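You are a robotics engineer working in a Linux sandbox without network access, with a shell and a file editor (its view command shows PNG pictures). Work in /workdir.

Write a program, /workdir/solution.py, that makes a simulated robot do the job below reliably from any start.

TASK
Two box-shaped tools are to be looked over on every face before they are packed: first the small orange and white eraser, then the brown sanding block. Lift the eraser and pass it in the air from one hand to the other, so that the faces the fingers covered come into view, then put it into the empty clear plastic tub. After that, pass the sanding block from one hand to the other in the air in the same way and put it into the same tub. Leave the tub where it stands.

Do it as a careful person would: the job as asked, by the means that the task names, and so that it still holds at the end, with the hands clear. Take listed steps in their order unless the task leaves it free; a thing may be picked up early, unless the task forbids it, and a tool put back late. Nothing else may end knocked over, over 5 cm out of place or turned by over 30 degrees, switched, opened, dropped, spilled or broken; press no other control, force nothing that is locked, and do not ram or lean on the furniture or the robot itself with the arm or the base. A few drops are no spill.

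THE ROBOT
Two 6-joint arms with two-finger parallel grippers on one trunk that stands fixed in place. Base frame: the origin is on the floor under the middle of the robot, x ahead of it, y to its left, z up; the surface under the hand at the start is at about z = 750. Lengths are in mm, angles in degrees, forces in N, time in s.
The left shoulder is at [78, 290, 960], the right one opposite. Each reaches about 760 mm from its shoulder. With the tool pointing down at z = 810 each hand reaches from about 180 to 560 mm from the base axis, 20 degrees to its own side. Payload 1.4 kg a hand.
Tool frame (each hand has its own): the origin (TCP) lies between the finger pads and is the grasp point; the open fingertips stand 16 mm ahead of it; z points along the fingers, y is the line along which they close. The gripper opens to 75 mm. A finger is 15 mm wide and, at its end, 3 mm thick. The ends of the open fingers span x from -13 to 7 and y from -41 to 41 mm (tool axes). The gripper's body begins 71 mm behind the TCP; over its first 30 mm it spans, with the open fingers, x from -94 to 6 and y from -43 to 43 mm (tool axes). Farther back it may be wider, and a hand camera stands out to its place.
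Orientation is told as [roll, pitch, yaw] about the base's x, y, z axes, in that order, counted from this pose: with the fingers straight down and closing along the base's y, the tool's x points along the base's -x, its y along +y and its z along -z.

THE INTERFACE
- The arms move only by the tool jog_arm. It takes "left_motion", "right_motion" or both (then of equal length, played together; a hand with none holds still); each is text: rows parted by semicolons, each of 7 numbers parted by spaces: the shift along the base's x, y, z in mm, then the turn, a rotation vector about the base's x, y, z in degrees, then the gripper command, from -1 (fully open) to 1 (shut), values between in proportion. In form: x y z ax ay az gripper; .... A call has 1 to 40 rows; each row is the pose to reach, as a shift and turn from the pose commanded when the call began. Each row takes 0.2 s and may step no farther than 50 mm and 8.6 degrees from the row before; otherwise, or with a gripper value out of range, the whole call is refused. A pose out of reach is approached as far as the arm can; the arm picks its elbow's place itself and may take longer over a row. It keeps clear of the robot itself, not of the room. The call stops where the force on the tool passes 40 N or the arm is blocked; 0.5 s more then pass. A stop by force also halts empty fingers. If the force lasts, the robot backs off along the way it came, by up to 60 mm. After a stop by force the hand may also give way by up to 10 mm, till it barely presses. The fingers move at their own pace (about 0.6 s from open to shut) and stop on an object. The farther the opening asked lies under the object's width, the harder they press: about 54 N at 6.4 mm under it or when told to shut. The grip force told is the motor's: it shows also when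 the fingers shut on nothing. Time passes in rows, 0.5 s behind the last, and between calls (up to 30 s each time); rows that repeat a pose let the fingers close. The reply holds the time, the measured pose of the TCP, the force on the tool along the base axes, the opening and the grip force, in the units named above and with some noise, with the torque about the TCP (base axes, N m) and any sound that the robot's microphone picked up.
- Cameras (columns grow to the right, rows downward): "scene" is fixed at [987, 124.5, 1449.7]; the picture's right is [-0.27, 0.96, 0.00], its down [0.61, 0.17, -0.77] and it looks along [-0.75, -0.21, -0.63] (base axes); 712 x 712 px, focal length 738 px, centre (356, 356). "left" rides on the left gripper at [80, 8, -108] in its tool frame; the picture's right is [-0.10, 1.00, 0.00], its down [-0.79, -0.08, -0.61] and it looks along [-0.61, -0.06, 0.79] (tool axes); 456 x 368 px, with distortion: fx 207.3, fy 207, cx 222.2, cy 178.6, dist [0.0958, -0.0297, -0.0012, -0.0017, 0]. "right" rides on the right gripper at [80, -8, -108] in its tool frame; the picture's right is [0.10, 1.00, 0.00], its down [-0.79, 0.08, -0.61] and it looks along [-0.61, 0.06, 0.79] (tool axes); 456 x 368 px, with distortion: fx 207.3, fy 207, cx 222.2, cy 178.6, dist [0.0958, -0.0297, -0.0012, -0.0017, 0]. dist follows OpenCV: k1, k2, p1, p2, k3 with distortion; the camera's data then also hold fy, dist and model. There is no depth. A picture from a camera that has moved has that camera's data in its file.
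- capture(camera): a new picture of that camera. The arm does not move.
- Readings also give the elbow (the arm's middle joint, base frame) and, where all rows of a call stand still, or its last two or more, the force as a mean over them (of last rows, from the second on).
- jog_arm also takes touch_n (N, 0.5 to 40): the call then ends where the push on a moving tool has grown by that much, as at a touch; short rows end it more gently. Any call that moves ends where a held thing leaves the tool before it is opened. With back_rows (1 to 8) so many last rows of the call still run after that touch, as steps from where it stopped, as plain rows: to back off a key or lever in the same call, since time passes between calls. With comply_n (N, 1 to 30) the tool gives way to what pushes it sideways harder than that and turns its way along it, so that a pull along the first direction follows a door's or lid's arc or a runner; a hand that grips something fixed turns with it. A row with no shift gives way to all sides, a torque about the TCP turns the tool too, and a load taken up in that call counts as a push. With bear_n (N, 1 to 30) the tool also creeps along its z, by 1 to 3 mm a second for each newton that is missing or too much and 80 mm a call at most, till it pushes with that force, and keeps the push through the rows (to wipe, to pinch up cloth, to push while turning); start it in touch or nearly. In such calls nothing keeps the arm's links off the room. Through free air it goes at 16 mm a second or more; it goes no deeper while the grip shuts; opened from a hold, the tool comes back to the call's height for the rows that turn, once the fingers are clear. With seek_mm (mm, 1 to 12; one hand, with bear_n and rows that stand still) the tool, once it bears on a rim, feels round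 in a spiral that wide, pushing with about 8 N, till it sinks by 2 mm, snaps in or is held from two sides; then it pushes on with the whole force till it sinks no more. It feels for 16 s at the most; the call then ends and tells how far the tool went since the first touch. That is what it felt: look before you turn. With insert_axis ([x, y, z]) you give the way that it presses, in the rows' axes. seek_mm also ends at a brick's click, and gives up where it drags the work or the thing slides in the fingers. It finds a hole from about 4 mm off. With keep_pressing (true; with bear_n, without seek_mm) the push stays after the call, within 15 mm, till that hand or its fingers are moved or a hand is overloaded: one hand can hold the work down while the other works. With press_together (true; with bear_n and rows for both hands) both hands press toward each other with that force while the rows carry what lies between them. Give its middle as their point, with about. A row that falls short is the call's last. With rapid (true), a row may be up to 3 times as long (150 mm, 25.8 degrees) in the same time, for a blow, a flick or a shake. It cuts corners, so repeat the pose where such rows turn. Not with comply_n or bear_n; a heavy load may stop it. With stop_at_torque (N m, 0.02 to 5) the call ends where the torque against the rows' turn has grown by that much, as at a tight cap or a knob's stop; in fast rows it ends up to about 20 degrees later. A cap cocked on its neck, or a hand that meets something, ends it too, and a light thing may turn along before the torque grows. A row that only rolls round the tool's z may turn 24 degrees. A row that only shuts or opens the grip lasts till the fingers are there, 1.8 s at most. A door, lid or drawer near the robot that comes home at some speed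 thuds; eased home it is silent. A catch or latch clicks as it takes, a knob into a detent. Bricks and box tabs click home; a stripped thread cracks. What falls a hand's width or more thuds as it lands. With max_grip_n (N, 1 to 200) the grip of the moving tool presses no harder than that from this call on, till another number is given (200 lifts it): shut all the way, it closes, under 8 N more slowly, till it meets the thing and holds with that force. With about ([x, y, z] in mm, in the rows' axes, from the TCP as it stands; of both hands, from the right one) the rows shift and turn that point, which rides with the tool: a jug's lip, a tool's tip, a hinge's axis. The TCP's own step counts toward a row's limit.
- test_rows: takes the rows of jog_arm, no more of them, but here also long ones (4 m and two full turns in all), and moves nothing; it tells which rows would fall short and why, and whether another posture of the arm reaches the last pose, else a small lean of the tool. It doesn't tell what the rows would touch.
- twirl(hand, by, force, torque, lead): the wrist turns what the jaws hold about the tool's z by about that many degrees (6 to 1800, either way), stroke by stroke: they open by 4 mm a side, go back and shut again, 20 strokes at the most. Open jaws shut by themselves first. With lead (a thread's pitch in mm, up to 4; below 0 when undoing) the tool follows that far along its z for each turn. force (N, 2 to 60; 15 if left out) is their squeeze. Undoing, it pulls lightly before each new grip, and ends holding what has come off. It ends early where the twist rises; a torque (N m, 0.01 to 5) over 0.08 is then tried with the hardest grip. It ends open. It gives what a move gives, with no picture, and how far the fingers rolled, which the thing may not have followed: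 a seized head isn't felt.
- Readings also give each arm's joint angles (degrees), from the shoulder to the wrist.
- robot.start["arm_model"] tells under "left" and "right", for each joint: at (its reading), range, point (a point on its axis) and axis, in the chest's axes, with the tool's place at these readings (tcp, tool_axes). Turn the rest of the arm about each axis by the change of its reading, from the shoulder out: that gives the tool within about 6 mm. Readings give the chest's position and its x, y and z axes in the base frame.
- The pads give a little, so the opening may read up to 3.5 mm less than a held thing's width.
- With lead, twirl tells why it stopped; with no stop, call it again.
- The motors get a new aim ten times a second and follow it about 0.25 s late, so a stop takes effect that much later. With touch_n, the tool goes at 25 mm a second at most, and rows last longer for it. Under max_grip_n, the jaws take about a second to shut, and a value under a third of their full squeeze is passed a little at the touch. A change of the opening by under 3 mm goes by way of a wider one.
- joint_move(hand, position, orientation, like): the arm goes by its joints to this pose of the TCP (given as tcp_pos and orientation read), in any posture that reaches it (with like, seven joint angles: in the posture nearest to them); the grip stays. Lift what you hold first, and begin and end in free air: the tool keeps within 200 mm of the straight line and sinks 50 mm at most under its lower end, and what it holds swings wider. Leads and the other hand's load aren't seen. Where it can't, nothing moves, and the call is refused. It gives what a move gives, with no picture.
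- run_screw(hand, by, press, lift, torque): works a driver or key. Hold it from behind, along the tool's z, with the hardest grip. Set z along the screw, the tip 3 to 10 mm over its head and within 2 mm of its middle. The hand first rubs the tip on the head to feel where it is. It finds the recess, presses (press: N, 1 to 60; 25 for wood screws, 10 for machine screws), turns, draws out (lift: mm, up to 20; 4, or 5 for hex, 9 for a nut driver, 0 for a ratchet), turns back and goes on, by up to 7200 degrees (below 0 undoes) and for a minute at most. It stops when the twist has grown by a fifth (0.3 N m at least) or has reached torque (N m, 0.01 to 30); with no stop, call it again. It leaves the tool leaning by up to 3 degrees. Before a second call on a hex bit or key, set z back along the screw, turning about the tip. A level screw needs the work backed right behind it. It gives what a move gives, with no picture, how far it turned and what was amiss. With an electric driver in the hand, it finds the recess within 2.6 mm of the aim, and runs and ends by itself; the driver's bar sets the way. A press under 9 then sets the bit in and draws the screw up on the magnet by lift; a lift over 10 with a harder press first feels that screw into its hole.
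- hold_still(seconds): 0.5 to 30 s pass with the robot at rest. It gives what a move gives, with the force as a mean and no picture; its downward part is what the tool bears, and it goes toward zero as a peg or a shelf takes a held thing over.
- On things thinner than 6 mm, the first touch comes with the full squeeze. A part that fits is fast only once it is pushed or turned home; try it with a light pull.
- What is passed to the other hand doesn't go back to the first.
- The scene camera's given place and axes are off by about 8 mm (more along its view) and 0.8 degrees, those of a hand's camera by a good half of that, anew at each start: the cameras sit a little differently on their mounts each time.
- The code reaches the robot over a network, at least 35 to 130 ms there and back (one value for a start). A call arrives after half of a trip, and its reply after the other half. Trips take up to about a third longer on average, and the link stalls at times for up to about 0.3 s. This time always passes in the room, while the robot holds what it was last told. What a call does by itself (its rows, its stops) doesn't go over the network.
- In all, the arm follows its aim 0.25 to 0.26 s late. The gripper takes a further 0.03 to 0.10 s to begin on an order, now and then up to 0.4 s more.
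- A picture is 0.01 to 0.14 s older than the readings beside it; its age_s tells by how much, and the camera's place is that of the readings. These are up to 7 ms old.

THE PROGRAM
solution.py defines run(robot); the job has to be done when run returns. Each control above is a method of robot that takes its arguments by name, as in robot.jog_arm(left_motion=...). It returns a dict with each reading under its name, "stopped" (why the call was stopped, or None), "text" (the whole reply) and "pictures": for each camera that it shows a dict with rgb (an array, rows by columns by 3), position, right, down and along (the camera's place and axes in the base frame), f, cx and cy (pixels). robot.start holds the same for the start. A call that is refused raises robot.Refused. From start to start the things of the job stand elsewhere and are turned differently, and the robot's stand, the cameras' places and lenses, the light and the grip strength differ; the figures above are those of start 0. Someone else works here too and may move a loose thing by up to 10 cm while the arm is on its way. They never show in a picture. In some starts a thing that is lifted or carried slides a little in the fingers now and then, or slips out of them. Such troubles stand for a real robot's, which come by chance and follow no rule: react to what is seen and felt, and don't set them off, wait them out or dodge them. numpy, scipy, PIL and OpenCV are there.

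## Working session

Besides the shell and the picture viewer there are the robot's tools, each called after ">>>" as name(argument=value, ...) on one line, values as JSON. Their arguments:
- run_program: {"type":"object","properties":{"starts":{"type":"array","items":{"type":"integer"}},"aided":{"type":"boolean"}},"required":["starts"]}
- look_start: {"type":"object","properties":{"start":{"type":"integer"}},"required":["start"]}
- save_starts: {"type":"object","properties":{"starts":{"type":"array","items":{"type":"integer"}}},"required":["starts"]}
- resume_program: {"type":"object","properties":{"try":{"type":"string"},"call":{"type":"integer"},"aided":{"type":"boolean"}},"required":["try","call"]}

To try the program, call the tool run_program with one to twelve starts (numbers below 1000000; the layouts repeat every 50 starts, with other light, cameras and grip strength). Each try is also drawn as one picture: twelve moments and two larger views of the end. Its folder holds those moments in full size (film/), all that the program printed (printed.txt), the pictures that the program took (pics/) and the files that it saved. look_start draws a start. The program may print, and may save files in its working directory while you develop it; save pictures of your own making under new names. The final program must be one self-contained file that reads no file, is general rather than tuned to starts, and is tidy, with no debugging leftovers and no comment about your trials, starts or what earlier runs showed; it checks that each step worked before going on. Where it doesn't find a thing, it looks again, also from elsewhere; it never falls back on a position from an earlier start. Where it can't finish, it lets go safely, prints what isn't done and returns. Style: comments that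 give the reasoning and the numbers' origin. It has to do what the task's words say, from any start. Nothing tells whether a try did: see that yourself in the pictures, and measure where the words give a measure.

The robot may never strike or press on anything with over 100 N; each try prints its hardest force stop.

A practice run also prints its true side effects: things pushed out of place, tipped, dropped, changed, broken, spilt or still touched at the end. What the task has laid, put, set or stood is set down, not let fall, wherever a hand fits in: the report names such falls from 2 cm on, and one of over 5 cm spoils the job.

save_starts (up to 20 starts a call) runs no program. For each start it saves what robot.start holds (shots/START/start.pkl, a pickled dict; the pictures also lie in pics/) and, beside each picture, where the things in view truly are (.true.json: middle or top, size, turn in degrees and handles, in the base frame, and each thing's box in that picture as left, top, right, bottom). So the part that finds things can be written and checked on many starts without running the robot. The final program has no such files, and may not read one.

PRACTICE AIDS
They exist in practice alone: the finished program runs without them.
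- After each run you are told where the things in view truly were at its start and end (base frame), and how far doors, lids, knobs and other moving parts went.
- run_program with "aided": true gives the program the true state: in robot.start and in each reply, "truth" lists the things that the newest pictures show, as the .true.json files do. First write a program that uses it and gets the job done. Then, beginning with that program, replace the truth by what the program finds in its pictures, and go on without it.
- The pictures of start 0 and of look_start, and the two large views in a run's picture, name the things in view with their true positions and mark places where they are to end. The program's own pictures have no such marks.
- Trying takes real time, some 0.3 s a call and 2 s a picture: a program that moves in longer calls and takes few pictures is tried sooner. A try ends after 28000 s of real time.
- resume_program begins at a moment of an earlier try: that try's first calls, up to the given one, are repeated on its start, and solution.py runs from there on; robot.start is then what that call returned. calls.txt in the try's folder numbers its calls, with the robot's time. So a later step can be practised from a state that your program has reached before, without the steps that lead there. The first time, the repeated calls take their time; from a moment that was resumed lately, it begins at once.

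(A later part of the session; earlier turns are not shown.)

```bash
cd /workdir; cat src/c_arm.py src/c_plan.py
```

```text
# ---------------------------------------------------------------- the arms' geometry

class Arm:
    """Joint angles from tool poses and back, for one pose or a stack, by the robot's arm model."""
    JOINTS = [0, 1, 3, 4, 5, 6]       # the third of the seven readings is no joint

    def __init__(self, start, side):
        model = start["arm_model"][side]
        chest = pose(true_axes(np.array(start["chest axes"]).T), start["chest position"])
        self.at = np.array(model["at"])[self.JOINTS] * DEG
        self.low, self.high = np.array(model["range"])[self.JOINTS].T * DEG
        self.points = p = carry(chest, np.array(model["point"])[self.JOINTS])
        self.axes = a = unit(np.array(model["axis"])[self.JOINTS] @ chest[:3, :3].T)
        self.home = chest @ pose(true_axes(np.array(model["tool_axes"]).T), model["tcp"])
        self.wrist = p[5] + a[5] * ((p[4] - p[5]) @ a[5])      # where the last two axes meet
        self.upper, self.fore = p[2] - p[1], p[3] - p[2]
        self.bend = angle_about(a[1], self.upper, self.fore)
        # With the elbow within some 20 degrees of straight, the hand strays from its reading
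        # by centimetres for seconds after each move, so that counts as the joint's limit.
        self.straight = self.at[2] - self.bend
        self.low[2] = self.straight + 22 * DEG

    def swing(self, joint, angle):
        point = self.points[joint]
        return pose(place=point) @ turned(self.axes[joint], angle) @ pose(place=-point)

    def tool(self, joints):
        result = self.home
        for joint in reversed(range(6)):
            result = self.swing(joint, joints[..., joint] - self.at[joint]) @ result
        return result

    def joints(self, tool):
        """The elbow-up posture.  The first joint turns the arm's plane through the wrist; the
        next three are parallel and pitch the hand in that plane; the last two make up the rest."""
        p, a = self.points, self.axes
        motion = tool @ inverse(self.home)
        slew = angle_about(a[0], self.wrist - p[0], carry(motion, self.wrist[None])[..., 0, :] - p[0])
        motion = self.swing(0, -slew) @ motion
        pitch = angle_about(a[1], a[5], motion[..., :3, :3] @ a[5])
        rest = turned(a[1], -pitch) @ motion
        tilt = angle_about(a[4], a[5], rest[..., :3, :3] @ a[5])
        roll = angle_about(a[5], a[4], (turned(a[4], -tilt) @ rest)[..., :3, :3] @ a[4])
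        span = (carry(motion, self.wrist[None])[..., 0, :] - p[1]
                - turned(a[1], pitch)[..., :3, :3] @ (self.wrist - p[3]))
        upper, fore = np.linalg.norm(self.upper), np.linalg.norm(self.fore)
        cosine = ((span ** 2).sum(-1) - upper ** 2 - fore ** 2) / (2 * upper * fore)
        # Beyond reach the bend goes on below zero, so that a search can tell how far beyond.
        elbow = np.arccos(np.clip(cosine, -1, 1)) - np.tanh(np.maximum(cosine - 1, 0)) - self.bend
        shoulder = angle_about(a[1], self.upper + turned(a[1], elbow)[..., :3, :3] @ self.fore, span)
        changes = np.stack([slew, shoulder, elbow, pitch - shoulder - elbow, tilt, roll], -1)
        return (self.at + changes + np.pi) % (2 * np.pi) - np.pi

    def margin(self, tool):
        """Degrees that the tightest joint has to spare at this pose."""
        joints = self.joints(tool)
        return np.minimum(joints - self.low, self.high - joints).min(-1) / DEG

    def strain(self, joints):
        """Two measures that grow as the elbow and the wrist come near to straight."""
        angles = np.stack([joints[..., 2] - self.straight, joints[..., 4]], -1)
        return 1 / np.maximum(np.sin(angles), 0.25)

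    def raised(self, joints, rise):
        """The posture with the hand higher by about rise, lifted from the shoulder so that the elbow stays bent."""
        lift = np.array([0, 1, 0, -1, 0, 0]) * DEG
        gain = (self.tool(joints + lift) - self.tool(joints))[..., 2, 3]
        return np.clip(joints + (rise / gain)[..., None] * lift, -np.inf, np.maximum(self.high, joints))


# ---------------------------------------------------------------- planning

# Each plan is the cheapest of many candidates.  A cost grows with the square of what a
# candidate lacks of a comfortable margin; small costs on top prefer an upright tool.
SPARE = 14.0                          # degrees that each joint should have left
ROOM = 12.0                           # mm that the hand should keep from things
MOST_LEAN, MOST_PITCH = 26 * DEG, 35 * DEG
# A hand may truly be 15 mm lower than it reads, and sags by as much again on a long way.
TRAVEL_Z = TABLE_Z + Tub.HEIGHT + 40
HOVER = TRAVEL_Z - TABLE_Z            # how far above its goal a hand begins to close in


def search(cost, bounds):
    """The parameters of least cost within these bounds; cost takes a stack of parameter sets."""
    return differential_evolution(lambda tries: cost(tries.T), bounds, popsize=20, maxiter=60, seed=0,
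                                  vectorized=True, updating="deferred", polish=False).x


def lack(value, wanted):
    return np.maximum(wanted - value, 0) ** 2


def turning_cost(tools, now):
    """Keeps a plan that is made again from close by from turning the hand round for a slight gain."""
    return 0 if now is None else 4 * (3 - (tools[:, :3, :3] * now[:3, :3]).sum((1, 2)))


def leaning(pitch, roll):
    """A turn about the tool's y, which leaves the pads' planes as they are, then about its x."""
    return turned(X, roll) @ turned(Y, pitch)


def reaching_to(tool, points, depth):
    """The tool poses, moved along their parent's z till the foremost of these points is at depth."""
    return shifted(z=depth - carry(tool, points)[..., 2].max(-1)) @ tool


def way_up(tool, slant):
    """The way out, per mm of height: straight up (slant 0), along the fingers (1) or between."""
    way = -tool[:, :3, 2] * slant[:, None] + Z * (1 - slant[:, None])
    return way / np.maximum(way[:, 2:], 0.3)


def lengthwise(held):
    """The turn by right angles that names a held box's axes like the tool's own: y across the
    pads and x along the box toward its free end, which gravity can only turn toward the tool's z."""
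    along = held[:3, 0] * np.sign(held[:3, 0] @ (X + Z))
    return squaring(held, frame(along, np.cross(along, Y)))


def in_tub(tub, at):
    return bool(TUB.distance(carry(inverse(tub), at[None, :3, 3]) * (1, 1, 0), inside=True)[0] > 0)


def room_among(points, things, inside):
    """Least distance of each set of points from the tub and the boxes in things: {model: pose}."""
    room = np.full(points.shape[:-2], np.inf)
    for model, at in things.items():
        local = carry(inverse(at), points)
        room = np.minimum(room, (TUB.distance(local, inside) if model is TUB else model.distance(local)).min(-1))
    return room


class Grasp:
    """How a hand takes a lying box: by its two sides, near one end.

    The other end is then on the camera's side, where the fingers' edges are straight and
    leave most room for the second hand.  tool and way are in the box's axes."""

    def __init__(self, arm, box, at, others, now=None):
        self.arm, self.at, self.others, self.now = arm, at, others, now
        index, up = upper_side(at)
        self.upright = squaring(at, frame(at[:3, 0 if index else 1], -up))
        self.length, self.width, self.height = np.abs(self.upright[:3, :3].T) @ box.size
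        self.inside = in_tub(others[TUB], at)
        self.opening = min(self.width + (14 if self.inside else 18), FULL_OPENING)
        self.points = gripper_points(self.opening)
        # The tips stop 4 mm short of the table, except at a thin box, where they need all its height.
        self.depth = min(max(self.height - 4, 13), 28)
        # Leaning sideways lifts one finger, which must still meet the box 8 mm under its top.
        self.most_roll = roll = np.arcsin(min(2 * (self.depth - 8) / (self.opening + self.width), 0.4))
        bounds = [(-1, 1), (-MOST_PITCH, MOST_PITCH), (-roll, roll), (0, 1), (0, self.length / 2)]
        choice = search(lambda tries: self.judge(tries)[0], bounds)
        self.choice = choice #dev
        self.cost, self.spare, self.room, self.tool, self.way = (value[0] for value in self.judge(choice[None]))
        self.possible = index != 0 and self.spare > 3 and self.room > 2

    def judge(self, tries):
        flip, pitch, roll, slant, inset = tries.T
        # The pads cover about the outer third, unless something is in the way there.
        from_end = 13 + (self.length - 62) / 3 + inset
        lean = shifted(x=from_end - self.length / 2) @ leaning(pitch, roll)
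        # Leaning sideways, the tool is shifted so that the tips still straddle the box evenly.
        lean = shifted(y=-lean[:, 1, 2] * (FINGER_TIP - self.depth / 2)) @ lean
        tool = self.upright @ turned(Z, np.pi * (flip > 0)) @ reaching_to(
            lean, self.points[:8], self.depth - self.height / 2)
        world = self.at @ tool
        way = way_up(world, slant)
        path = np.array([pose(place=rise * way) @ world for rise in (0, 15, 35, HOVER)])
        spare = self.arm.margin(path[[0, -1]]).min(0)
        room = room_among(carry(path[:3], self.points), self.others, self.inside).min(0)
        # Held farther in, by however much, the box will have to be set aside and taken anew.
        cost = (lack(spare, SPARE) + 2 * lack(room, ROOM) + 0.02 * lack(spare, 30) + (1 - slant) ** 2
                + 40 * np.tanh(inset / 4) + (pitch / (8 * DEG)) ** 2 + 25 * (roll / self.most_roll) ** 2
                + turning_cost(world, self.now))
        return cost, spare, room, tool, way @ self.at[:3, :3]


def second_grip(size, offset, pitch):
    """Tool pose of the second hand in a box's axes, if those are named as the tool's own.

    The tool stands back from the middle by offset.  Its tips reach over the middle of the
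    pads' faces but stop 3 mm short of the far side, on which the box is to be stood."""
    tool = shifted(x=-offset) @ turned(Y, pitch)
    return reaching_to(tool, gripper_points(0)[:8], min(size[2] - 3, 38) - size[2] / 2)


class Placing:
    """Where a hand sets a box down, and along which way it goes in and out.

    thing, way and the pose reserved for the block are in the axes of the site: the tub, or a
    spot on the table.  Far parts can only be reached with a leaning tool.  Before the pass the
    grip is still open to choice (held is None), and is pitched so that the box stays level."""

    def __init__(self, arm, box, site, things, held=None, now=None, reserved=None,
                 floor=Tub.FLOOR, along=(-55, 55), across=(-40, 40)):
        self.arm, self.box, self.site, self.things = arm, box, site, things
        self.held, self.now, self.reserved, self.floor = held, now, reserved, floor
        self.inside, self.to_one_side = site is things[TUB], sum(across) != 0
        self.square = turned(X, 90 * DEG) if held is None else lengthwise(held)
        self.size = np.abs(self.square[:3, :3].T) @ box.size
        self.opening = min(self.size[1] + 12, 70)
        self.points = gripper_points(self.opening)
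        lean = (-MOST_LEAN, MOST_LEAN)
        choice = search(lambda tries: self.judge(tries)[0], [along, across, (-np.pi, np.pi), lean, lean, lean, (0, 1)])
        self.pitch = choice[3]
        self.choice = choice #dev
        self.cost, self.spare, self.room, self.thing, self.way = (value[0] for value in self.judge(choice[None]))
        self.possible = self.spare > 3 and self.room > 2

    def judge(self, tries):
        along, across, turn, pitch, tilt, roll, slant = tries.T
        if self.held is None:
            grip = self.square @ second_grip(self.size, self.size[0] / 4, pitch)
        else:
            grip, pitch = inverse(self.held), 0
        thing = shifted(along, across) @ turned(Z, turn) @ pose(DOWN) @ leaning(tilt, roll) @ inverse(self.square)
        lowest = np.minimum(carry(thing, self.box.corners)[..., 2].min(-1),
                            carry(thing @ grip, self.points[:8])[..., 2].min(-1))
        thing = shifted(z=self.floor - lowest) @ thing
        tool = self.site @ thing @ grip
        way = way_up(tool, slant)
        rises = np.array([pose(place=rise * way) for rise in (0, 20, 45, 70, HOVER)])
        spare = self.arm.margin(rises[[0, -1]] @ tool).min(0)
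        points = np.concatenate([carry(rises[:4] @ tool, self.points),
                                 carry(rises[:4] @ self.site @ thing, self.box.points)], -2)
        room = room_among(points, self.things, self.inside).min(0)
        # A box that is let go while tilted by more than some 20 degrees would topple.
        cost = (lack(spare, SPARE) + 2 * lack(room, ROOM) + 0.02 * lack(spare, 30) + (1 - slant) ** 2
                + (pitch / (10 * DEG)) ** 2 + (tilt / (3 * DEG)) ** 2 + (roll / (4 * DEG)) ** 2
                + turning_cost(tool, self.now))
        if self.reserved is not None:
            cost += lack(room_among(carry(thing, self.box.points), {BLOCK: self.reserved}, True), 24) / 2
        if self.to_one_side:
            cost += lack(np.abs(across), 22) / 10
        if not self.inside:            # it has to be picked up again, by a hand that is turned otherwise
            berth = room_among(carry(self.site @ thing, self.box.points), self.things, False)
            cost += lack(berth, 90) / 20 + (across / 50) ** 2
        return cost, spare, room, thing, way @ self.site[:3, :3]


def shared_placing(arms, tub):
    """The eraser's placing that leaves the block, which the other arm brings, a good place too."""
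    plans = []
    for across in ((-40, 0), (0, 40)):
        block = Placing(arms[1], BLOCK, tub, {TUB: tub}, across=across)
        eraser = Placing(arms[0], ERASER, tub, {TUB: tub}, reserved=block.thing)
        plans.append((block.cost + eraser.cost, eraser))
        eraser.block = block #dev
    return min(plans, key=lambda plan: plan[0])[1]


class Passing:
    """How the second hand takes a box from the first, and where in the air they meet.

    The second hand comes from the side, at right angles to the first and with its straight
    edges facing the first one's, and closes on the two faces that the first does not cover."""
    # Held out like this, a hand may truly be 60 mm from where it reads.  So the second hand looks
    # from far back along its z before it comes to its stand-off, and the box is kept higher than usual.
    FAR, STAND_OFF, RETREAT = (120.0, 160.0), 75.0, 70.0

    def __init__(self, giver, taker, box, pitch):
        self.giver, self.taker, self.box = giver, taker, box
        held = giver.held
        square = lengthwise(held) @ pose(frame(-X, SIDE[giver.side] * Y))
        self.size = size = np.abs(square[:3, :3].T) @ box.size
        self.opening = min(size[1] + 26, FULL_OPENING)
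        self.release = min(size[2] + 20, FULL_OPENING)
        # As near the middle as leaves room between the hands; if none does, with less pitch.
        offsets = np.arange(size[0] / 6, size[0] / 2 - 9)
        for share in (1, 0.5, 0):
            grips = square @ second_grip(size, offsets, np.full(len(offsets), pitch * share))
            rooms = self.between(held @ grips)
            choice = np.argmin(2 * lack(rooms, ROOM + 2) + 4 * np.arange(len(offsets)))
            self.grip, self.room = grips[choice], rooms[choice]
            if self.room > ROOM - 4:
                break
        # Around this pose both arms have most to spare: the first hand points forward on the
        # second one's side, and the second hand's camera looks down on the box.
        self.usual = pose(frame((0, -0.6 * SIDE[giver.side], -0.8), X), (490, -200 * SIDE[giver.side], 950))
        choice = search(lambda tries: self.judge(tries)[0], [(-60, 60), (-80, 80), (-30, 70)] + 3 * [(-0.5, 0.5)])
        self.cost, self.spare, self.tool = (value[0] for value in self.judge(choice[None]))
        self.choice = choice #dev
        self.possible = self.spare > 3 and self.room > ROOM / 2

    def between(self, takers):
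        """Least room between the hands as one comes and the other goes; takers in the giver's axes."""
        backs = [shifted(z=-back) for back in (0, 15, 30)]
        ways = np.array([takers @ back for back in backs] + [inverse(back) @ takers for back in backs])
        return np.minimum(
            gripper_distance(carry(ways, gripper_points(self.opening, 4)), self.release).min((0, -1)),
            gripper_distance(carry(inverse(ways), gripper_points(self.release, 4)), self.opening).min((0, -1)))

    def judge(self, tries):
        shift, turn = tries[:, :3], tries[:, 3:]
        giver = pose(rot(turn) @ self.usual[:3, :3], self.usual[:3, 3] + shift)
        taker = giver @ self.giver.held @ self.grip
        spare, low = np.inf, carry(giver @ self.giver.held, self.box.corners)[..., 2].min(-1) - 40
        for hand, tool, back in ((self.giver, giver, self.RETREAT), (self.taker, taker, self.FAR[0])):
            ends = np.array([tool, tool @ shifted(z=-back)])
            spare = np.minimum(spare, hand.arm.margin(ends).min(0))
            low = np.minimum(low, carry(ends, gripper_points(FULL_OPENING, 30))[..., 2].min((0, -1)))
        cost = lack(spare, 28) / 4 + lack(low, TRAVEL_Z) + ((shift / 25) ** 2 + (turn / (6 * DEG)) ** 2).sum(1)
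        return cost, spare, giver
```

```bash
cd /workdir; cat src/d_hand.py
```

```text
# ---------------------------------------------------------------- moving a hand

# How far each joint's command can change before friction lets the joint follow (either way
# from the middle), from the difference between commanded and read angles.
PLAY = np.array([0.2, 0.7, 0.35, 0.2, 0.3, 0.2]) * DEG
ROW_TURN, MOST_ROWS = 6.5 * DEG, 40   # under the interface's 8.6 degrees a row; its rows a call
ROW_STRAIN = 0.06                     # a third of the change at which a stretched arm begins to stray
BRISK, GENTLE = 35.0, 8.0             # mm a row: in free air, and close to things


def line(a, b):
    """Closely spaced poses on the straight way from a to b."""
    shift, turn = difference(a, b)
    share = np.linspace(0, 1, 10 + int(np.linalg.norm(shift) + np.linalg.norm(turn) / DEG))[:, None]
    return pose(rot(share * turn) @ a[:3, :3], a[:3, 3] + share * shift)


def camera_pose(picture):
    axes = np.column_stack([picture["right"], picture["down"], picture["along"]])
    return pose(true_axes(axes), picture["position"])


class Hand:
    """One arm with its gripper and camera.  All its poses are as the robot reads them."""

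    def __init__(self, robot, side, readings):
        self.robot, self.side, self.readings = robot, side, readings
        self.arm = Arm(robot.start, side)
        self.grip = -1.0
        self.slack = np.zeros(6)          # where each joint's command stands within its play
        self.box, self.held = None, None  # what it holds, and that box's pose in tool axes
        self.last_look = None             # the picture for which that pose holds
        self.way_out = None               # while it is among things: the pose to go back to
        picture = robot.start["pictures"][side]
        self.given_mount = inverse(self.tool) @ camera_pose(picture)
        quality, mount = fit_mount(picture, self.given_mount, side, self.opening)
        self.mount = mount if quality > SEEN else self.given_mount
        note(side, 'mount', quality) #dev

    @property
    def tool(self):
        axes = Rotation.from_euler("xyz", self.readings[self.side + "_orientation"], degrees=True)
        return pose(axes.as_matrix() @ DOWN, self.readings[self.side + "_tcp_pos"])

    @property
    def opening(self):
        return self.readings[self.side + "_opening"]

    def jog(self, rows):
        text = ";".join(" ".join("%.2f" % value for value in (*row, self.grip)) for row in rows)
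        try:
            self.readings.update(self.robot.jog_arm(**{self.side + "_motion": text}))
        except self.robot.Refused as refusal:
            raise Trouble("a move of the %s hand was refused: %s" % (self.side, refusal))
        if self.readings["stopped"]:
            self.slack = np.zeros(6)
            raise Trouble("the %s hand was stopped: %s" % (self.side, self.readings["stopped"]))

    def set_opening(self, opening):
        grip = 1 - 2 * opening / FULL_OPENING
        if grip != self.grip:
            self.grip = grip
            self.jog(np.zeros((2, 6)))

    def grips(self, box, held):
        """Whether the shut fingers stand on the box, sitting so; the pads give by up to 3.5 mm."""
        width = np.abs(held[1, :3]).round() @ box.size
        return self.grip == 1 and width - 5 < self.opening < width + 3

    def take(self, box, at):
        """Shut the fingers on a box that is seen at this pose."""
        held, opening = centred(inverse(self.tool) @ at), self.opening
        self.set_opening(0)
        note('closed', self.side, self.opening, held[:3, 3]) #dev
        if not self.grips(box, held):
            self.set_opening(opening)
            raise Trouble("the %s hand did not get the %s" % (self.side, box.name))
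        self.box, self.held, self.last_look = box, held, None
        self.look()

    def holds(self):
        """Whether the box that the hand took is still in it."""
        if self.box and not self.grips(self.box, self.held):
            self.box = None
        return self.box is not None

    def let_go(self, opening):
        self.box = None
        self.set_opening(opening)

    def follow(self, path, pace):
        """Run along closely spaced poses, the first of which is where the hand is."""
        shifts = np.linalg.norm(np.diff(path[:, :3, 3], axis=0), axis=1)
        turns = np.linalg.norm(rotvec(inverse(path[:-1]) @ path[1:]), axis=1)
        strains = np.abs(np.diff(self.arm.strain(self.arm.joints(path)), axis=0)).max(1)
        effort = np.append(0, np.cumsum(np.max([shifts / pace, turns / ROW_TURN, strains / ROW_STRAIN], 0)))
        marks = np.linspace(0, effort[-1], 2 + int(effort[-1]))[1:-1]
        poses = path[[0, *np.searchsorted(effort, marks), -1]]
        before = self.arm.joints(self.tool)
        for first in range(0, len(poses) - 1, MOST_ROWS):
            rows = [difference(poses[first], p) for p in poses[first + 1:first + 1 + MOST_ROWS]]
            self.jog([(*shift, *turn / DEG) for shift, turn in rows])
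        # A joint that moved was dragged along, so its command leads by the whole play.
        asked = self.arm.joints(path[-1]) - self.arm.joints(path[0])
        moved = self.arm.joints(self.tool) - before
        self.slack = np.where(moved * np.sign(asked) > 0.25 * PLAY, np.sign(moved) * PLAY,
                              np.clip(self.slack + asked - moved, -PLAY, PLAY))

    def go(self, goal, pace=GENTLE, within=2.0, tries=3):
        """Go straight to a pose, and correct till the reading is within so many mm and degrees.

        Returns False if the hand stays behind, as when it rests on something."""
        if self.arm.margin(goal) < -3:
            raise Trouble("the %s hand cannot reach where it should go" % self.side)
        wanted, in_vain = self.arm.joints(goal), np.zeros(3)
        for _ in range(tries):
            start = self.tool
            if apart(start, goal) < within:
                break
            # Each joint is told to go beyond by the play that it has to take up.
            error = wanted - self.arm.joints(start)
            beyond = np.where(np.abs(error) > 0.05 * DEG, np.sign(error) * PLAY - self.slack, 0)
            self.follow(line(start, self.arm.tool(wanted + beyond)), pace)
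            note('    go', apart(start, goal), apart(self.tool, goal)) #dev
            way, made = (difference(start, end)[0] for end in (goal, self.tool))
            in_vain = in_vain + way if made @ way < 0.3 * way @ way else np.zeros(3)
            # Friction swallows less than this; more would only press harder, so it is taken back.
            if np.linalg.norm(in_vain) > 11:
                self.follow(line(self.tool, nudged(self.tool, -in_vain)), pace)
                note('    STALL', in_vain) #dev
                return False
        return True

    def travel(self, goal):
        """Go a long way by turning all joints evenly, raised wherever that would lead too low."""
        if apart(self.tool, goal) < 15:
            return
        start, end = self.arm.joints(self.tool), self.arm.joints(goal)
        joints = np.linspace(start, end, 10 + int(4 * np.abs(end - start).max() / DEG))
        points, height = gripper_points(FULL_OPENING, 30), TRAVEL_Z
        if self.box:
            # A load that slides may swing down by half its length, so the way arches by that.
            points = np.vstack([points, carry(self.held, self.box.corners)])
            places = self.arm.tool(joints)[:, :2, 3]
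            from_ends = np.linalg.norm(places[:, None] - places[[0, -1]], axis=-1).min(1)
            height = height + np.minimum(from_ends / 2, self.box.size[0] / 2)
        for _ in range(2):
            lowest = carry(self.arm.tool(joints), points)[..., 2].min(1)
            joints = self.arm.raised(joints, np.maximum(height - lowest, 0))
        path = self.arm.tool(joints)
        self.follow(np.concatenate([line(self.tool, path[0]), path, line(path[-1], goal)]), BRISK)
        note(self.side, 'travel off', *difference(self.tool, goal), 'margin', self.arm.margin(path).min()) #dev
        if apart(self.tool, goal) > 40:
            raise Trouble("the %s hand did not get to where it was sent" % self.side)

    def withdraw(self):
        """Go back out from among things."""
        if self.way_out is not None:
            self.follow(line(self.tool, self.way_out), 2 * GENTLE)
            self.way_out = None

    def park(self):
        """Out to the side, clear of the other arm and of the scene camera's view; a load stays over the table."""
        x, pitch = (420, 20 * DEG) if self.box else (300, 0)
        self.travel(pose(rot(-pitch * Y) @ DOWN, (x, 460 * SIDE[self.side], 980)))

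    def look(self, aloft=False):
        """A new picture from the hand's camera, with the hand's own parts and its load masked."""
        picture = self.robot.capture(camera=self.side)["pictures"][self.side]
        tool = camera_pose(picture) @ inverse(self.given_mount)
        view = View(picture, tool @ self.mount)
        view.pivot, view.aloft = tool[:3, 3], aloft or self.box is not None
        view.hidden = view.cover([carry(tool, piece) for piece in gripper_pieces(self.opening)], 3)
        view.picture = picture #dev
        if self.box:
            self.check_load(view, tool)
            view.hidden |= view.cover([carry(tool @ self.held, self.box.corners)], 4)
        return view

    def inspect_load(self):
        """Learn how the box sits now, before a plan is made for it."""
        with contextlib.suppress(Misfit):
            self.look()

    def check_load(self, view, tool):
        """Make sure that the box is still held, and that it sits as it did."""
        box, before = self.box, self.held
        if not self.holds():
            raise Trouble("the %s hand has lost the %s" % (self.side, box.name))
        self.last_look = self.last_look or view
        if self.last_look is view or looks_the_same(view, self.last_look, box, tool @ before):
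            show(view, 'same', box, tool @ self.held, 1, extra=(tool, before)) #dev
            return
        self.last_look = view
        quality, self.held = refit_held(view, tool, box, before)
        show(view, 'load', box, tool @ self.held, quality, extra=(tool, before)) #dev
        note('load', self.side, quality, self.held[:3, 3], rotvec(self.held @ lengthwise(self.held)) / DEG, 'op', self.opening) #dev
        if apart(before, self.held) > 5:
            raise Misfit("the %s has shifted in the %s hand" % (box.name, self.side))


class Watch:
    """A thing at rest as one hand's camera sees it, while that hand closes in on it.

    The hand's errors of reading go into the pose that it sees, so they cancel when the hand is
    steered by that pose.  Goals are tool poses in the thing's own axes."""

    def __init__(self, hand, model, at, in_front=None):
        self.hand, self.model, self.at, self.in_front = hand, model, at, in_front
        self.first_axes = at[:3, :3]
        self.up = upper_side(at)[1] @ at[:3, :3] if in_front is None else None

    def look(self, least=SEEN):
        # One picture tells a box's turn only roughly; tied to the first look's, it cannot creep.
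        prior = near(pose(self.first_axes, self.at[:3, 3]), 5, 2 * DEG)
        view = self.hand.look(aloft=self.in_front is not None)
        quality, at = track(view, self.model, self.at, prior, 8, self.in_front)
        show(view, 'watch', self.model, at, quality, self.in_front, extra=(self.at, self.first_axes)) #dev
        note('watch', self.model.name, quality, difference(self.at, at)[0], difference(self.at, at)[1] / DEG) #dev
        if quality < least:
            raise Trouble("the %s is not where the %s hand last saw it" % (self.model.name, self.hand.side))
        if quality > SEEN:
            self.at = at

    def advance(self, goal, **options):
        """Move to a goal.  A standing thing that seems tilted shows by how much the hand's own tilt
        is misread; the shift is turned back by that, so that the hand goes truly down and not askew."""
        shift, turn = difference(self.hand.tool, self.at @ goal)
        if self.up is not None:
            shift = rot(turn_onto(self.at[:3, :3] @ self.up, Z)) @ shift
        return self.hand.go(nudged(self.hand.tool, shift, turn), **options)

    def steer(self, goal, looks, within=3.0, least=SEEN):
        """Move and look in turn till the hand is seen to be at the goal, within so many mm and degrees."""
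        free = self.advance(goal)
        for _ in range(looks):
            self.look(least)
            note('  steer', difference(self.hand.tool, self.at @ goal)[0], difference(self.hand.tool, self.at @ goal)[1] / DEG) #dev
            # A hand that rests on something only a little short of its goal is there.
            if apart(self.hand.tool, self.at @ goal) < (within if free else 2 * within):
                return
            if not free:
                raise Trouble("the %s hand is held up on its way to the %s" % (self.hand.side, self.model.name))
            free = self.advance(goal)

    def way_out(self, way):
        """The pose above the hand's present one, along a way that is given in the thing's axes."""
        level = rot(turn_onto(self.at[:3, :3] @ self.up, Z)) @ self.at[:3, :3]
        return nudged(self.hand.tool, HOVER * level @ way)
```

```bash
cd /workdir; cat src/e_job.py
```

```text
# ---------------------------------------------------------------- the job

ATTEMPTS = 20                         # for each box; a slide, a slip or a moved thing costs one
# Where a hand looks down from if the scene camera misses something: x, and y on its own side.
# Together these pictures cover what the arms can reach.
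LOOKOUTS = ((340, 330), (440, 330), (440, 110), (340, 110))


def levelled(view, model, at, floor=TABLE_Z):
    """A fitted pose set level and moved along the line of sight till the thing is on the floor."""
    index, up = upper_side(at)
    height = floor + (0 if model is TUB else model.size[index] / 2)
    return pose(rot(turn_onto(up, Z)) @ at[:3, :3], view.on_level(view.pixels(at[:3, 3]), height))


def same_way_round(tub, before):
    """The tub looks the same after half a turn; this is the one of its two poses that is nearer before."""
    return tub if tub[:3, 0] @ before[:3, 0] > 0 else tub @ turned(Z, np.pi)


def bottom(box, at):
    return carry(at, box.corners)[:, 2].min()


class Job:
    def __init__(self, robot):
        self.robot, self.readings = robot, dict(robot.start)
        self.hands = {side: Hand(robot, side, self.readings) for side in SIDE}
        self.things = {}                  # where the tub and the boxes that are still to be fetched lie
        self.stale = True                 # whether they have to be found anew
        self.owner = {}                   # the hand that last held each box
        self.passed = set()               # the boxes that have gone from hand to hand
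        self.released = set()             # those that were let go in the tub
        self.packed = {}                  # those that were then seen there, with their poses in the tub's axes
        self.misses = []                  # where a hand, looking from close by, did not find the present box
        self.intent = None                # the placing in view of which the present box is passed

    def partner(self, hand):
        return self.hands[OTHER[hand.side]]

    # ------------------------------------------------------------ looking

    def views(self):
        """Pictures of the table: the scene camera's and, as long as more are wanted, the free hands'."""
        for hand in self.hands.values():
            hand.park()
        picture = self.robot.capture(camera="scene")["pictures"]["scene"]
        view = View(picture, camera_pose(picture))
        view.picture = picture #dev
        yield view
        for hand in self.hands.values():
            if not hand.box:
                hand.set_opening(FULL_OPENING)
                for x, y in LOOKOUTS:
                    hand.travel(pose(DOWN, (x, y * SIDE[hand.side], TRAVEL_Z + 40)))
                    yield hand.look()
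                hand.park()

    def survey(self, wanted):
        """Find the wanted things anew, and on the way any other box that the hands must keep clear of."""
        held = [hand.box for hand in self.hands.values()]
        models = [model for model in (TUB, BLOCK, ERASER) if model not in held and model not in self.packed]
        best, things = dict.fromkeys(models, FAIR), {}
        # What has twice turned out not to be the box is a look-alike.
        ruled_out = [a for a, b in itertools.combinations(self.misses, 2) if np.linalg.norm(a - b) < 25]
        for view in self.views():
            if view.pivot is None:
                board = find_board(view, shifted(650, 0, TABLE_Z), 150, 700)
                note('board', None if board is None else board[:3, 3]) #dev
                things.update({} if board is None else {BOARD: board})
            for model in (model for model in models if best[model] < SURE):
                quality, at = find_tub(view) if model is TUB else find_box(view, model, ruled_out)
                show(view, 'survey', model, at, quality) #dev
                note('survey', model.name, quality, None if at is None else (levelled(view, model, at)[:3, 3], upper_side(at)[0])) #dev
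                if quality > best[model]:
                    best[model], things[model] = quality, levelled(view, model, at)
                    if model is ERASER and BLOCK in things:
                        # Seen against the block's top, it must have fallen onto the block.
                        on_top = levelled(view, model, at, 2 * things[BLOCK][2, 3] - TABLE_Z)
                        if room_among(on_top[None, :3, 3], {BLOCK: things[BLOCK]}, False) < on_top[2, 3] - bottom(model, on_top) + 1:
                            things[model] = on_top
            if all(best[model] >= SURE for model in wanted):
                break
        for model in wanted:
            if model not in things:
                self.misses = []
                raise Trouble("the %s was not found" % model.name)
        things[TUB] = same_way_round(things[TUB], self.things.get(TUB, things[TUB]))
        self.things, self.stale = things, False

    def in_tub_things(self, tub):
        return {TUB: tub, **{box: tub @ at for box, at in self.packed.items()}}

    # ------------------------------------------------------------ the steps

    def choose_grasp(self, box, others):
        """The hand that gets at a box best; a box that has slipped goes back to the same hand if it can."""
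        plans = [(hand, Grasp(hand.arm, box, self.things[box], others)) for hand in self.hands.values()]
        note('grasps', [(h.side, round(g.cost, 1), round(g.spare), round(g.room)) for h, g in plans]) #dev
        plans = [(hand, grasp) for hand, grasp in plans if grasp.possible]
        return min(plans, key=lambda plan: (plan[0] is not self.owner.get(box), plan[1].cost), default=None)

    def others(self, box):
        """What a hand must keep clear of at a box: all but the box itself and what it lies on."""
        level = bottom(box, self.things[box])
        things = {**self.things, **self.in_tub_things(self.things[TUB])}
        return {model: at for model, at in things.items()
                if model in (TUB, BOARD) or (model is not box and at[2, 3] > level)}

    def pick(self, box, hand, grasp):
        """Take a lying box and lift it."""
        at, others = self.things[box], grasp.others
        self.partner(hand).park()
        hand.set_opening(grasp.opening)
        hand.travel(at @ pose(place=HOVER * grasp.way) @ grasp.tool)

        view = hand.look()
        quality, seen = refind_box(view, box, at, bottom(box, at))
        show(view, 'hover', box, seen, quality, extra=at) #dev
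        note('hover', quality, difference(at, seen)[0], difference(at, seen)[1] / DEG) #dev
        if quality < SEEN:
            self.misses.append(at[:2, 3])
            raise Trouble("the %s is not where it was seen" % box.name)
        # The things near by seem to be off as the box does; tub and board are looked at if they show.
        error = seen @ squaring(seen, at[:3, :3]) @ inverse(at)
        others = {model: error @ p for model, p in others.items()}
        if BOARD in others:
            board = find_board(view, others[BOARD] @ shifted(y=at[1, 3]), 40, 200)
            note('nearboard', None if board is None else (inverse(others[BOARD]) @ board)[:3, 3]) #dev
            others[BOARD] = others[BOARD] if board is None else board
        if grasp.room < 3 * ROOM:
            quality, tub = track(view, TUB, others[TUB], near(others[TUB], 8, 4 * DEG), 15)
            show(view, 'neartub', TUB, tub, quality) #dev
            note('neartub', quality, difference(others[TUB], tub)[0]) #dev
            if quality > SURE:
                others[TUB] = tub
        grasp = Grasp(hand.arm, box, seen, others, hand.tool)
        note('grasp', hand.side, grasp.cost, grasp.spare, grasp.room, grasp.choice[1:3] / DEG, grasp.choice[3:]) #dev
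        if not grasp.possible:
            raise Trouble("the %s hand cannot get at the %s" % (hand.side, box.name))
        above, entry = (pose(place=rise * grasp.way) @ grasp.tool for rise in (HOVER, grasp.depth + 10))
        hand.set_opening(grasp.opening)
        hand.travel(seen @ above)

        watch = Watch(hand, box, seen)
        hand.way_out = hand.tool
        if grasp.room < 2 * ROOM:
            watch.steer(pose(place=80 * grasp.way) @ grasp.tool, 2)
        watch.steer(entry, 3)
        watch.steer(grasp.tool, 2)
        hand.take(box, watch.at)
        if hand is not self.owner.get(box):
            self.passed.discard(box)
        self.released.discard(box)
        self.owner[box], self.misses = hand, []
        del self.things[box]
        hand.way_out = watch.way_out(grasp.way)
        hand.withdraw()

    def pass_over(self, box, giver):
        """Hold a box out in the air and have the other hand take it."""
        taker = self.partner(giver)
        giver.inspect_load()
        passing = Passing(giver, taker, box, self.intent.pitch)
        note('passing', passing.cost, passing.spare, passing.room, passing.choice, 'pitch', self.intent.pitch / DEG, inverse(passing.grip)[:3, 3]) #dev
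        if not passing.possible:
            self.put_aside(giver)
            raise Misfit("the %s could not be passed as it was held" % box.name)
        taker.park()
        giver.travel(passing.tool)
        giver.look()
        taker.set_opening(passing.opening)
        offered = giver.tool @ giver.held
        in_front = [carry(inverse(giver.held), piece) for piece in gripper_pieces(giver.opening)]

        def sight(at, backs):
            """Where the taker sees the box, from the first of these distances that shows it well."""
            for back in backs:
                taker.travel(at @ passing.grip @ shifted(z=-back))
                view = taker.look(aloft=True)
                quality, found = find_offered(view, box, pose(offered[:3, :3], at[:3, 3]), in_front)
                show(view, 'pass', box, found, quality, in_front, extra=pose(offered[:3, :3], at[:3, 3])) #dev
                note('pass', back, quality, difference(at, found)[0], difference(offered, found)[1] / DEG) #dev
                if quality > SEEN:
                    return found
            raise Trouble("the %s hand does not see the %s" % (taker.side, box.name))

        seen = sight(sight(offered, passing.FAR), (passing.STAND_OFF, passing.STAND_OFF + 20))
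        watch = Watch(taker, box, seen, in_front)
        taker.way_out = taker.tool
        watch.steer(passing.grip @ shifted(z=-min(passing.size[2], 38) - 10), 3)
        # Between four fingers little of the box shows, so a poor last look is not held against it.
        watch.steer(passing.grip, 1, least=SEEN / 2)
        self.robot.capture(camera="scene") #dev
        taker.take(box, watch.at)
        taker.way_out = None
        giver.way_out = giver.tool @ shifted(z=-passing.RETREAT)
        self.owner[box] = taker
        self.passed.add(box)
        giver.let_go(passing.release)
        giver.withdraw()

    def plan_placing(self, hand, tub, now=None):
        """A place on the tub's floor or, where what lies there leaves none, on top of that."""
        reserved = self.intent.reserved if hand.box is ERASER else None
        placing = Placing(hand.arm, hand.box, tub, self.in_tub_things(tub), hand.held, now, reserved)
        if placing.room < ROOM / 2 and self.packed:
            top = max(carry(at, box.corners)[:, 2].max() for box, at in self.packed.items())
            on_top = Placing(hand.arm, hand.box, tub, {TUB: tub}, hand.held, now, floor=top)
            placing = min(placing, on_top, key=lambda plan: plan.cost)
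        note('placing', placing.cost, placing.spare, placing.room, placing.choice[:2], placing.choice[2:6] / DEG, placing.choice[6], 'floor', placing.floor) #dev
        if not placing.possible:
            box = hand.box
            self.put_aside(hand)
            raise Misfit("the %s did not fit into the tub as it was held" % box.name)
        return placing

    def set_down(self, box, hand):
        """Stand a box in the tub, let go, and see that it stays there."""
        self.partner(hand).park()
        hand.inspect_load()
        tub = self.things[TUB]
        placing = self.plan_placing(hand, tub)

        def over(rise):
            return pose(place=rise * placing.way) @ placing.thing @ inverse(hand.held)

        hand.travel(tub @ over(HOVER))
        view = hand.look()
        quality, seen = best_of([find_tub(view), track(view, TUB, tub, resting(view, tub, TABLE_Z), 30)])
        show(view, 'tub', TUB, seen, quality, extra=tub) #dev
        note('tub', quality, difference(tub, seen)[0], difference(tub, same_way_round(seen, tub))[1] / DEG) #dev
        if quality < FAIR:
            raise Trouble("the tub is not where it was seen")
        seen = same_way_round(seen, tub)
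        placing = self.plan_placing(hand, seen, hand.tool)
        hand.travel(seen @ over(HOVER))

        watch = Watch(hand, TUB, seen)
        hand.way_out = hand.tool
        watch.steer(over(TUB.HEIGHT - placing.floor + 20), 3, within=4)
        watch.steer(over(25), 1)
        # The arm is so soft that aiming 3 mm into the floor only makes sure of a light touch.
        watch.advance(over(-3), tries=1)
        hand.way_out = watch.way_out(placing.way)
        hand.let_go(placing.opening)
        self.released.add(box)
        hand.withdraw()

        view = hand.look()
        quality, tub = track(view, TUB, watch.at, near(watch.at, 8, 3 * DEG), 15)
        guess = tub @ placing.thing
        found, at = refind_box(view, box, guess, bottom(box, guess))
        show(view, 'after', box, at, found, extra=guess) #dev
        note('after', quality, found, (inverse(tub) @ at)[:3, 3], placing.thing[:3, 3], upper_side(at)[0]) #dev
        if min(quality, found) < SEEN or not in_tub(tub, at):
            raise Trouble("the %s is not seen where it was set down" % box.name)
        self.packed[box] = inverse(tub) @ at

    def put_aside(self, hand):
        """Set what a hand holds on a free spot of the table, in the middle of that arm's reach."""
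        site = shifted(480, 230 * SIDE[hand.side], TABLE_Z)
        placing = Placing(hand.arm, hand.box, site, self.things, hand.held, floor=0, along=(-30, 30), across=(-140, 140))
        note('aside', placing.cost, placing.spare, placing.room, placing.choice[:2], placing.choice[2:6] / DEG) #dev
        above, down = (site @ pose(place=rise * placing.way) @ placing.thing @ inverse(hand.held) for rise in (HOVER, -5))
        self.partner(hand).park()
        hand.travel(above)
        hand.way_out = hand.tool
        hand.go(down, tries=1)
        self.things[hand.box] = site @ placing.thing
        hand.let_go(placing.opening)
        hand.withdraw()

    # ------------------------------------------------------------ trying till it is done

    def attempt(self, box):
        """Go on with a box from wherever it now is."""
        holding = any(hand.holds() for hand in self.hands.values())
        if self.stale or not (holding or box in self.things):
            self.survey([TUB] if holding else [TUB, box])
        tub = self.things[TUB]
        if not holding:
            plan = self.choose_grasp(box, self.others(box))
            # One that slipped into the tub is taken up and set down properly, if a hand fits in.
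            if box in self.passed and in_tub(tub, self.things[box]) and (
                    box in self.released or not plan or plan[0] is not self.owner[box]):
                self.packed[box] = inverse(tub) @ self.things[box]
                return
            if not plan:
                raise Trouble("no hand can get at the %s" % box.name)
            arms = (self.partner(plan[0]).arm, plan[0].arm)
            self.intent = (shared_placing(arms, tub) if box is ERASER
                           else Placing(arms[0], box, tub, self.in_tub_things(tub)))
            self.pick(box, *plan)
        if box not in self.passed:
            self.pass_over(box, self.owner[box])
        self.set_down(box, self.owner[box])

    def back_off(self):
        """After a trouble: let things come to rest and bring the hands out into free air."""
        self.readings.update(self.robot.hold_still(seconds=1))
        for hand in self.hands.values():
            if not hand.holds() and hand.grip == 1:
                hand.let_go(min(hand.opening + 20, FULL_OPENING))
            hand.withdraw()

    def deliver(self, box):
        """Whether the box could be passed and packed."""
        self.stale = True
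        for tried in range(ATTEMPTS):
            try:
                if tried:
                    self.back_off()
                self.attempt(box)
                return True
            except Trouble as trouble:
                print("%s%s." % (str(trouble)[0].upper(), str(trouble)[1:]))
                note('TROUBLE', trouble) #dev
                self.stale |= not isinstance(trouble, Misfit)
        return False

    def finish(self):
        """Put down whatever is still held and take both hands away."""
        for _ in range(3):
            try:
                self.back_off()
                for hand in self.hands.values():
                    if hand.holds():
                        self.put_aside(hand)
                for hand in self.hands.values():
                    hand.park()
                return
            except Trouble as trouble:
                print("While clearing away, %s." % trouble)


def run(robot):
    job = Job(robot)
    for box in (ERASER, BLOCK):
        if not job.deliver(box):
            break
    job.finish()
    for box in (ERASER, BLOCK):
        if box in job.packed:
            print("Done: the %s was passed from hand to hand and is in the tub." % box.name)
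        else:
            print("Not done: the %s is not %s the tub." % (box.name, "in" if box in job.passed else "passed and not in"))
```

```bash
cd /workdir/dev; cat sub.py; cat t_offer.py; cat t_chain.py; cat lib.py; cat logs.py; ls ../runs
```

```text
def sub(p,*pairs):
    s=open('/workdir/src/'+p).read()
    for a,b in pairs:
        assert s.count(a)==1,(p,a,s.count(a))
        s=s.replace(a,b)
    open('/workdir/src/'+p,'w').write(s)
def between(p,a,b,new):
    s=open('/workdir/src/'+p).read()
    assert s.count(a)==1,(p,a,s.count(a))
    i=s.index(a); j=s.index(b,i)
    open('/workdir/src/'+p,'w').write(s[:i]+new+s[j:])
exec(open('/workdir/dev/logs.py').read())
import time
np.set_printoptions(precision=0,suppress=True,linewidth=200)
rng=np.random.default_rng(0)
for run in sorted(sum((glob.glob('/workdir/runs/'+a) for a in sys.argv[1:]),[])):
    try: log,fits=load(run.split('/')[-1])
    except Exception as e: continue
    for f in [f for f in fits if f[1]=='pass' and len(f)>9 and f[9] is not None][:6]:
        n=f[0]; r=log[n][2]; t=[t for t in r.get('truth',[]) if f[2] in t['name']]
        c=np.array(t[0]['centre']) if t else f[3][:3,3]
        v=view_of(log,f); v.aloft=True; box=MODELS[f[2]]; t0=time.time()
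        q0,ref=find_offered(v,box,f[9],f[5]); out=[]
        sg=SIDE[OTHER[log[n][1]['camera']]]
        for k in (-55,55):
            g=pose(f[9][:3,:3],ref[:3,3]+k*np.array([.6,.2*sg,-.77])+rng.normal(0,8,3))
            q,at=find_offered(v,box,g,f[5]); out.append('%.2f/%.0f'%(q,np.linalg.norm(at[:3,3]-ref[:3,3])))
        print(run[-11:],n,f[2][:6],'was %.2f now %.2f'%(f[4],q0),'moved %.0f'%np.linalg.norm(ref[:3,3]-f[3][:3,3]),'seen-true',ref[:3,3]-c,'turn',difference(f[9],ref)[1]/DEG,*out,'%.1fs'%((time.time()-t0)/3),flush=True)
exec(open('/workdir/dev/logs.py').read())
np.set_printoptions(precision=0,suppress=True,linewidth=200)
E={}
for run in sorted(sum((glob.glob('/workdir/runs/'+a) for a in sys.argv[1:]),[])):
    try: log,fits=load(run.split('/')[-1])
    except Exception: continue
    last=None
    for f in fits:
        if f[1] in('load','same'): last=f
        if f[1] in ('watch','tub') and f[2]=='tub' and last and last[0]==f[0]:
            T={t['name']:t for t in log[f[0]][2].get('truth',[])}
            if 'scrap tub' not in T or last[2] not in T: continue
            tub=pose(rot(T['scrap tub']['yaw']*DEG*Z),np.array(T['scrap tub']['centre'])-(0,0,35))
            tub=tub if tub[:3,0]@f[3][:3,0]>0 else tub@turned(Z,np.pi)
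            true=carry(inverse(tub),np.array([T[last[2]]['centre']]))[0]; est=(inverse(f[3])@last[3])
            sh=Traced(view_of(log,f),TUB,f[3]).share_shown
            low=carry(est,MODELS[last[2]].corners)[:,2].min()-(T[last[2]].get('foot_top_z',[np.nan])[0]-750)
            e=est[:3,3]-true; E.setdefault((last[2],f[1]),[]).append([*e,low])
            if np.abs(e).max()>6 or abs(low)>8: print(run[-11:],f[0],f[1],last[2][:6],'q %.2f shown %.2f'%(f[4],sh),'true',true,'err',e,'low %.0f'%low)
for k,v in E.items(): print(k,len(v),'median abs',np.nanmedian(np.abs(v),0).round(1).tolist(),'90%',np.nanpercentile(np.abs(v),90,axis=0).round(1).tolist())
import sys,pickle,json,glob,time,numpy as np,cv2
np.set_printoptions(precision=1,suppress=True,linewidth=200)
for f in sorted(glob.glob('/workdir/src/[a-y]_*.py')): exec(compile(open(f).read(),f,'exec'))
def campose(p): return pose(Rotation.from_matrix(np.c_[p['right'],p['down'],p['along']]).as_matrix(),p['position'])
def start(s): return pickle.load(open(f'/workdir/shots/{s}/start.pkl','rb'))
def truth(s): return {x['name']:x for x in json.load(open(f'/workdir/shots/{s}/pics/000_scene.true.json'))['things']}
def yaw(p): return np.degrees(np.arctan2(p[1,0],p[0,0]))
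def draw(pic,view,items,sc=2,crop=None):
    im=cv2.resize((255*(pic['rgb'][...,::-1]/255.)**0.75).astype(np.uint8),None,fx=sc,fy=sc,interpolation=cv2.INTER_CUBIC)
    for model,at,fr in items:
        if at is None: continue
        t=Traced(view,model,at,fr)
        if not len(t.points): continue
        o,s,_=t.edges(view,1.5)
        for p,k,st in zip(t.pixels,t.kind,s): cv2.circle(im,tuple(np.rint((p+.5)*sc-.5).astype(int)),1,(255,255,0) if k==CREASE else (0,255,0) if st>.5 else (0,0,255),-1)
    return im
def tile(ims,cols,out='/workdir/dev/a.jpg'):
    ims=list(ims)
    while len(ims)%cols: ims.append(ims[0]*0)
    cv2.imwrite(out,np.vstack([np.hstack(ims[i:i+cols]) for i in range(0,len(ims),cols)]))
def ori(o): return Rotation.from_euler('xyz',o,degrees=True).as_matrix()@DOWN
def toolpose(st,h): return pose(ori(st[h+'_orientation']),st[h+'_tcp_pos'])
def given(st,h): return inverse(toolpose(st,h))@campose(st['pictures'][h])
def scatter(x,y,title,w=330,h=330):
    im=np.full((h,w,3),255,np.uint8); x=np.array(x,float);y=np.array(y,float)
    x0,x1,y0,y1=x.min(),x.max(),y.min(),y.max(); f=lambda a,b:(int(30+(a-x0)/(x1-x0+1e-9)*(w-45)),int(h-25-(b-y0)/(y1-y0+1e-9)*(h-55)))
    cv2.line(im,f(0,y0),f(0,y1),(200,200,200)); cv2.line(im,f(x0,0),f(x1,0),(200,200,200))
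    for a,b in zip(x,y): cv2.circle(im,f(a,b),3,(180,0,0),-1)
    for t,p in ((title,(60,14)),('%.2f'%y1,(0,30)),('%.2f'%y0,(0,h-25)),('%.1f'%x0,(25,h-5)),('%.1f'%x1,(w-40,h-5))): cv2.putText(im,t,p,0,0.45,(0,0,0))
    return cv2.rectangle(im,(0,0),(w-1,h-1),(0,0,0))
exec(open('/workdir/dev/lib.py').read().replace("exec(compile(open(f).read(),f,'exec'))","exec(compile(''.join(l if not l.rstrip().endswith('#dev') else '\\n' for l in open(f)),f,'exec'))"))
def load(run):
    d=glob.glob('/workdir/runs/%s'%run)[0]
    return pickle.load(open(d+'/log.pkl','rb')), pickle.load(open(d+'/fits.pkl','rb'))
def view_of(log,fit):
    n,tag,name,at,q,front,cam,pivot,hidden=fit[:9]
    pic=list(log[n][2]['pictures'].values())[0] if 'camera' not in log[n][1] else log[n][2]['pictures'][log[n][1]['camera']]
    v=View(pic,cam); v.pivot=pivot; v.hidden=np.unpackbits(hidden)[:v.hidden.size].reshape(v.hidden.shape); v.picture=pic
    return v
MODELS={m.name:m for m in (TUB,ERASER,BLOCK)}
003_start0
004_start0
004_start1
004_start7
005_start0
005_start1
005_start17
005_start25
005_start3
005_start37
005_start7
005_start9
006_start2
007_start2
007_start4
007_start5
008_start0
009_start0
010_start1
010_start2
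010_start3
010_start4
010_start5
010_start6
010_start7
010_start8
011_start2
012_start2
013_start1
013_start2
013_start28
014_start23
014_start25
014_start28
014_start37
014_start4
014_start6
015_start25
015_start4
016_start23
016_start25
016_start28
016_start3
016_start37
016_start6
017_start10
017_start17
017_start25
017_start37
017_start6
017_start7
```

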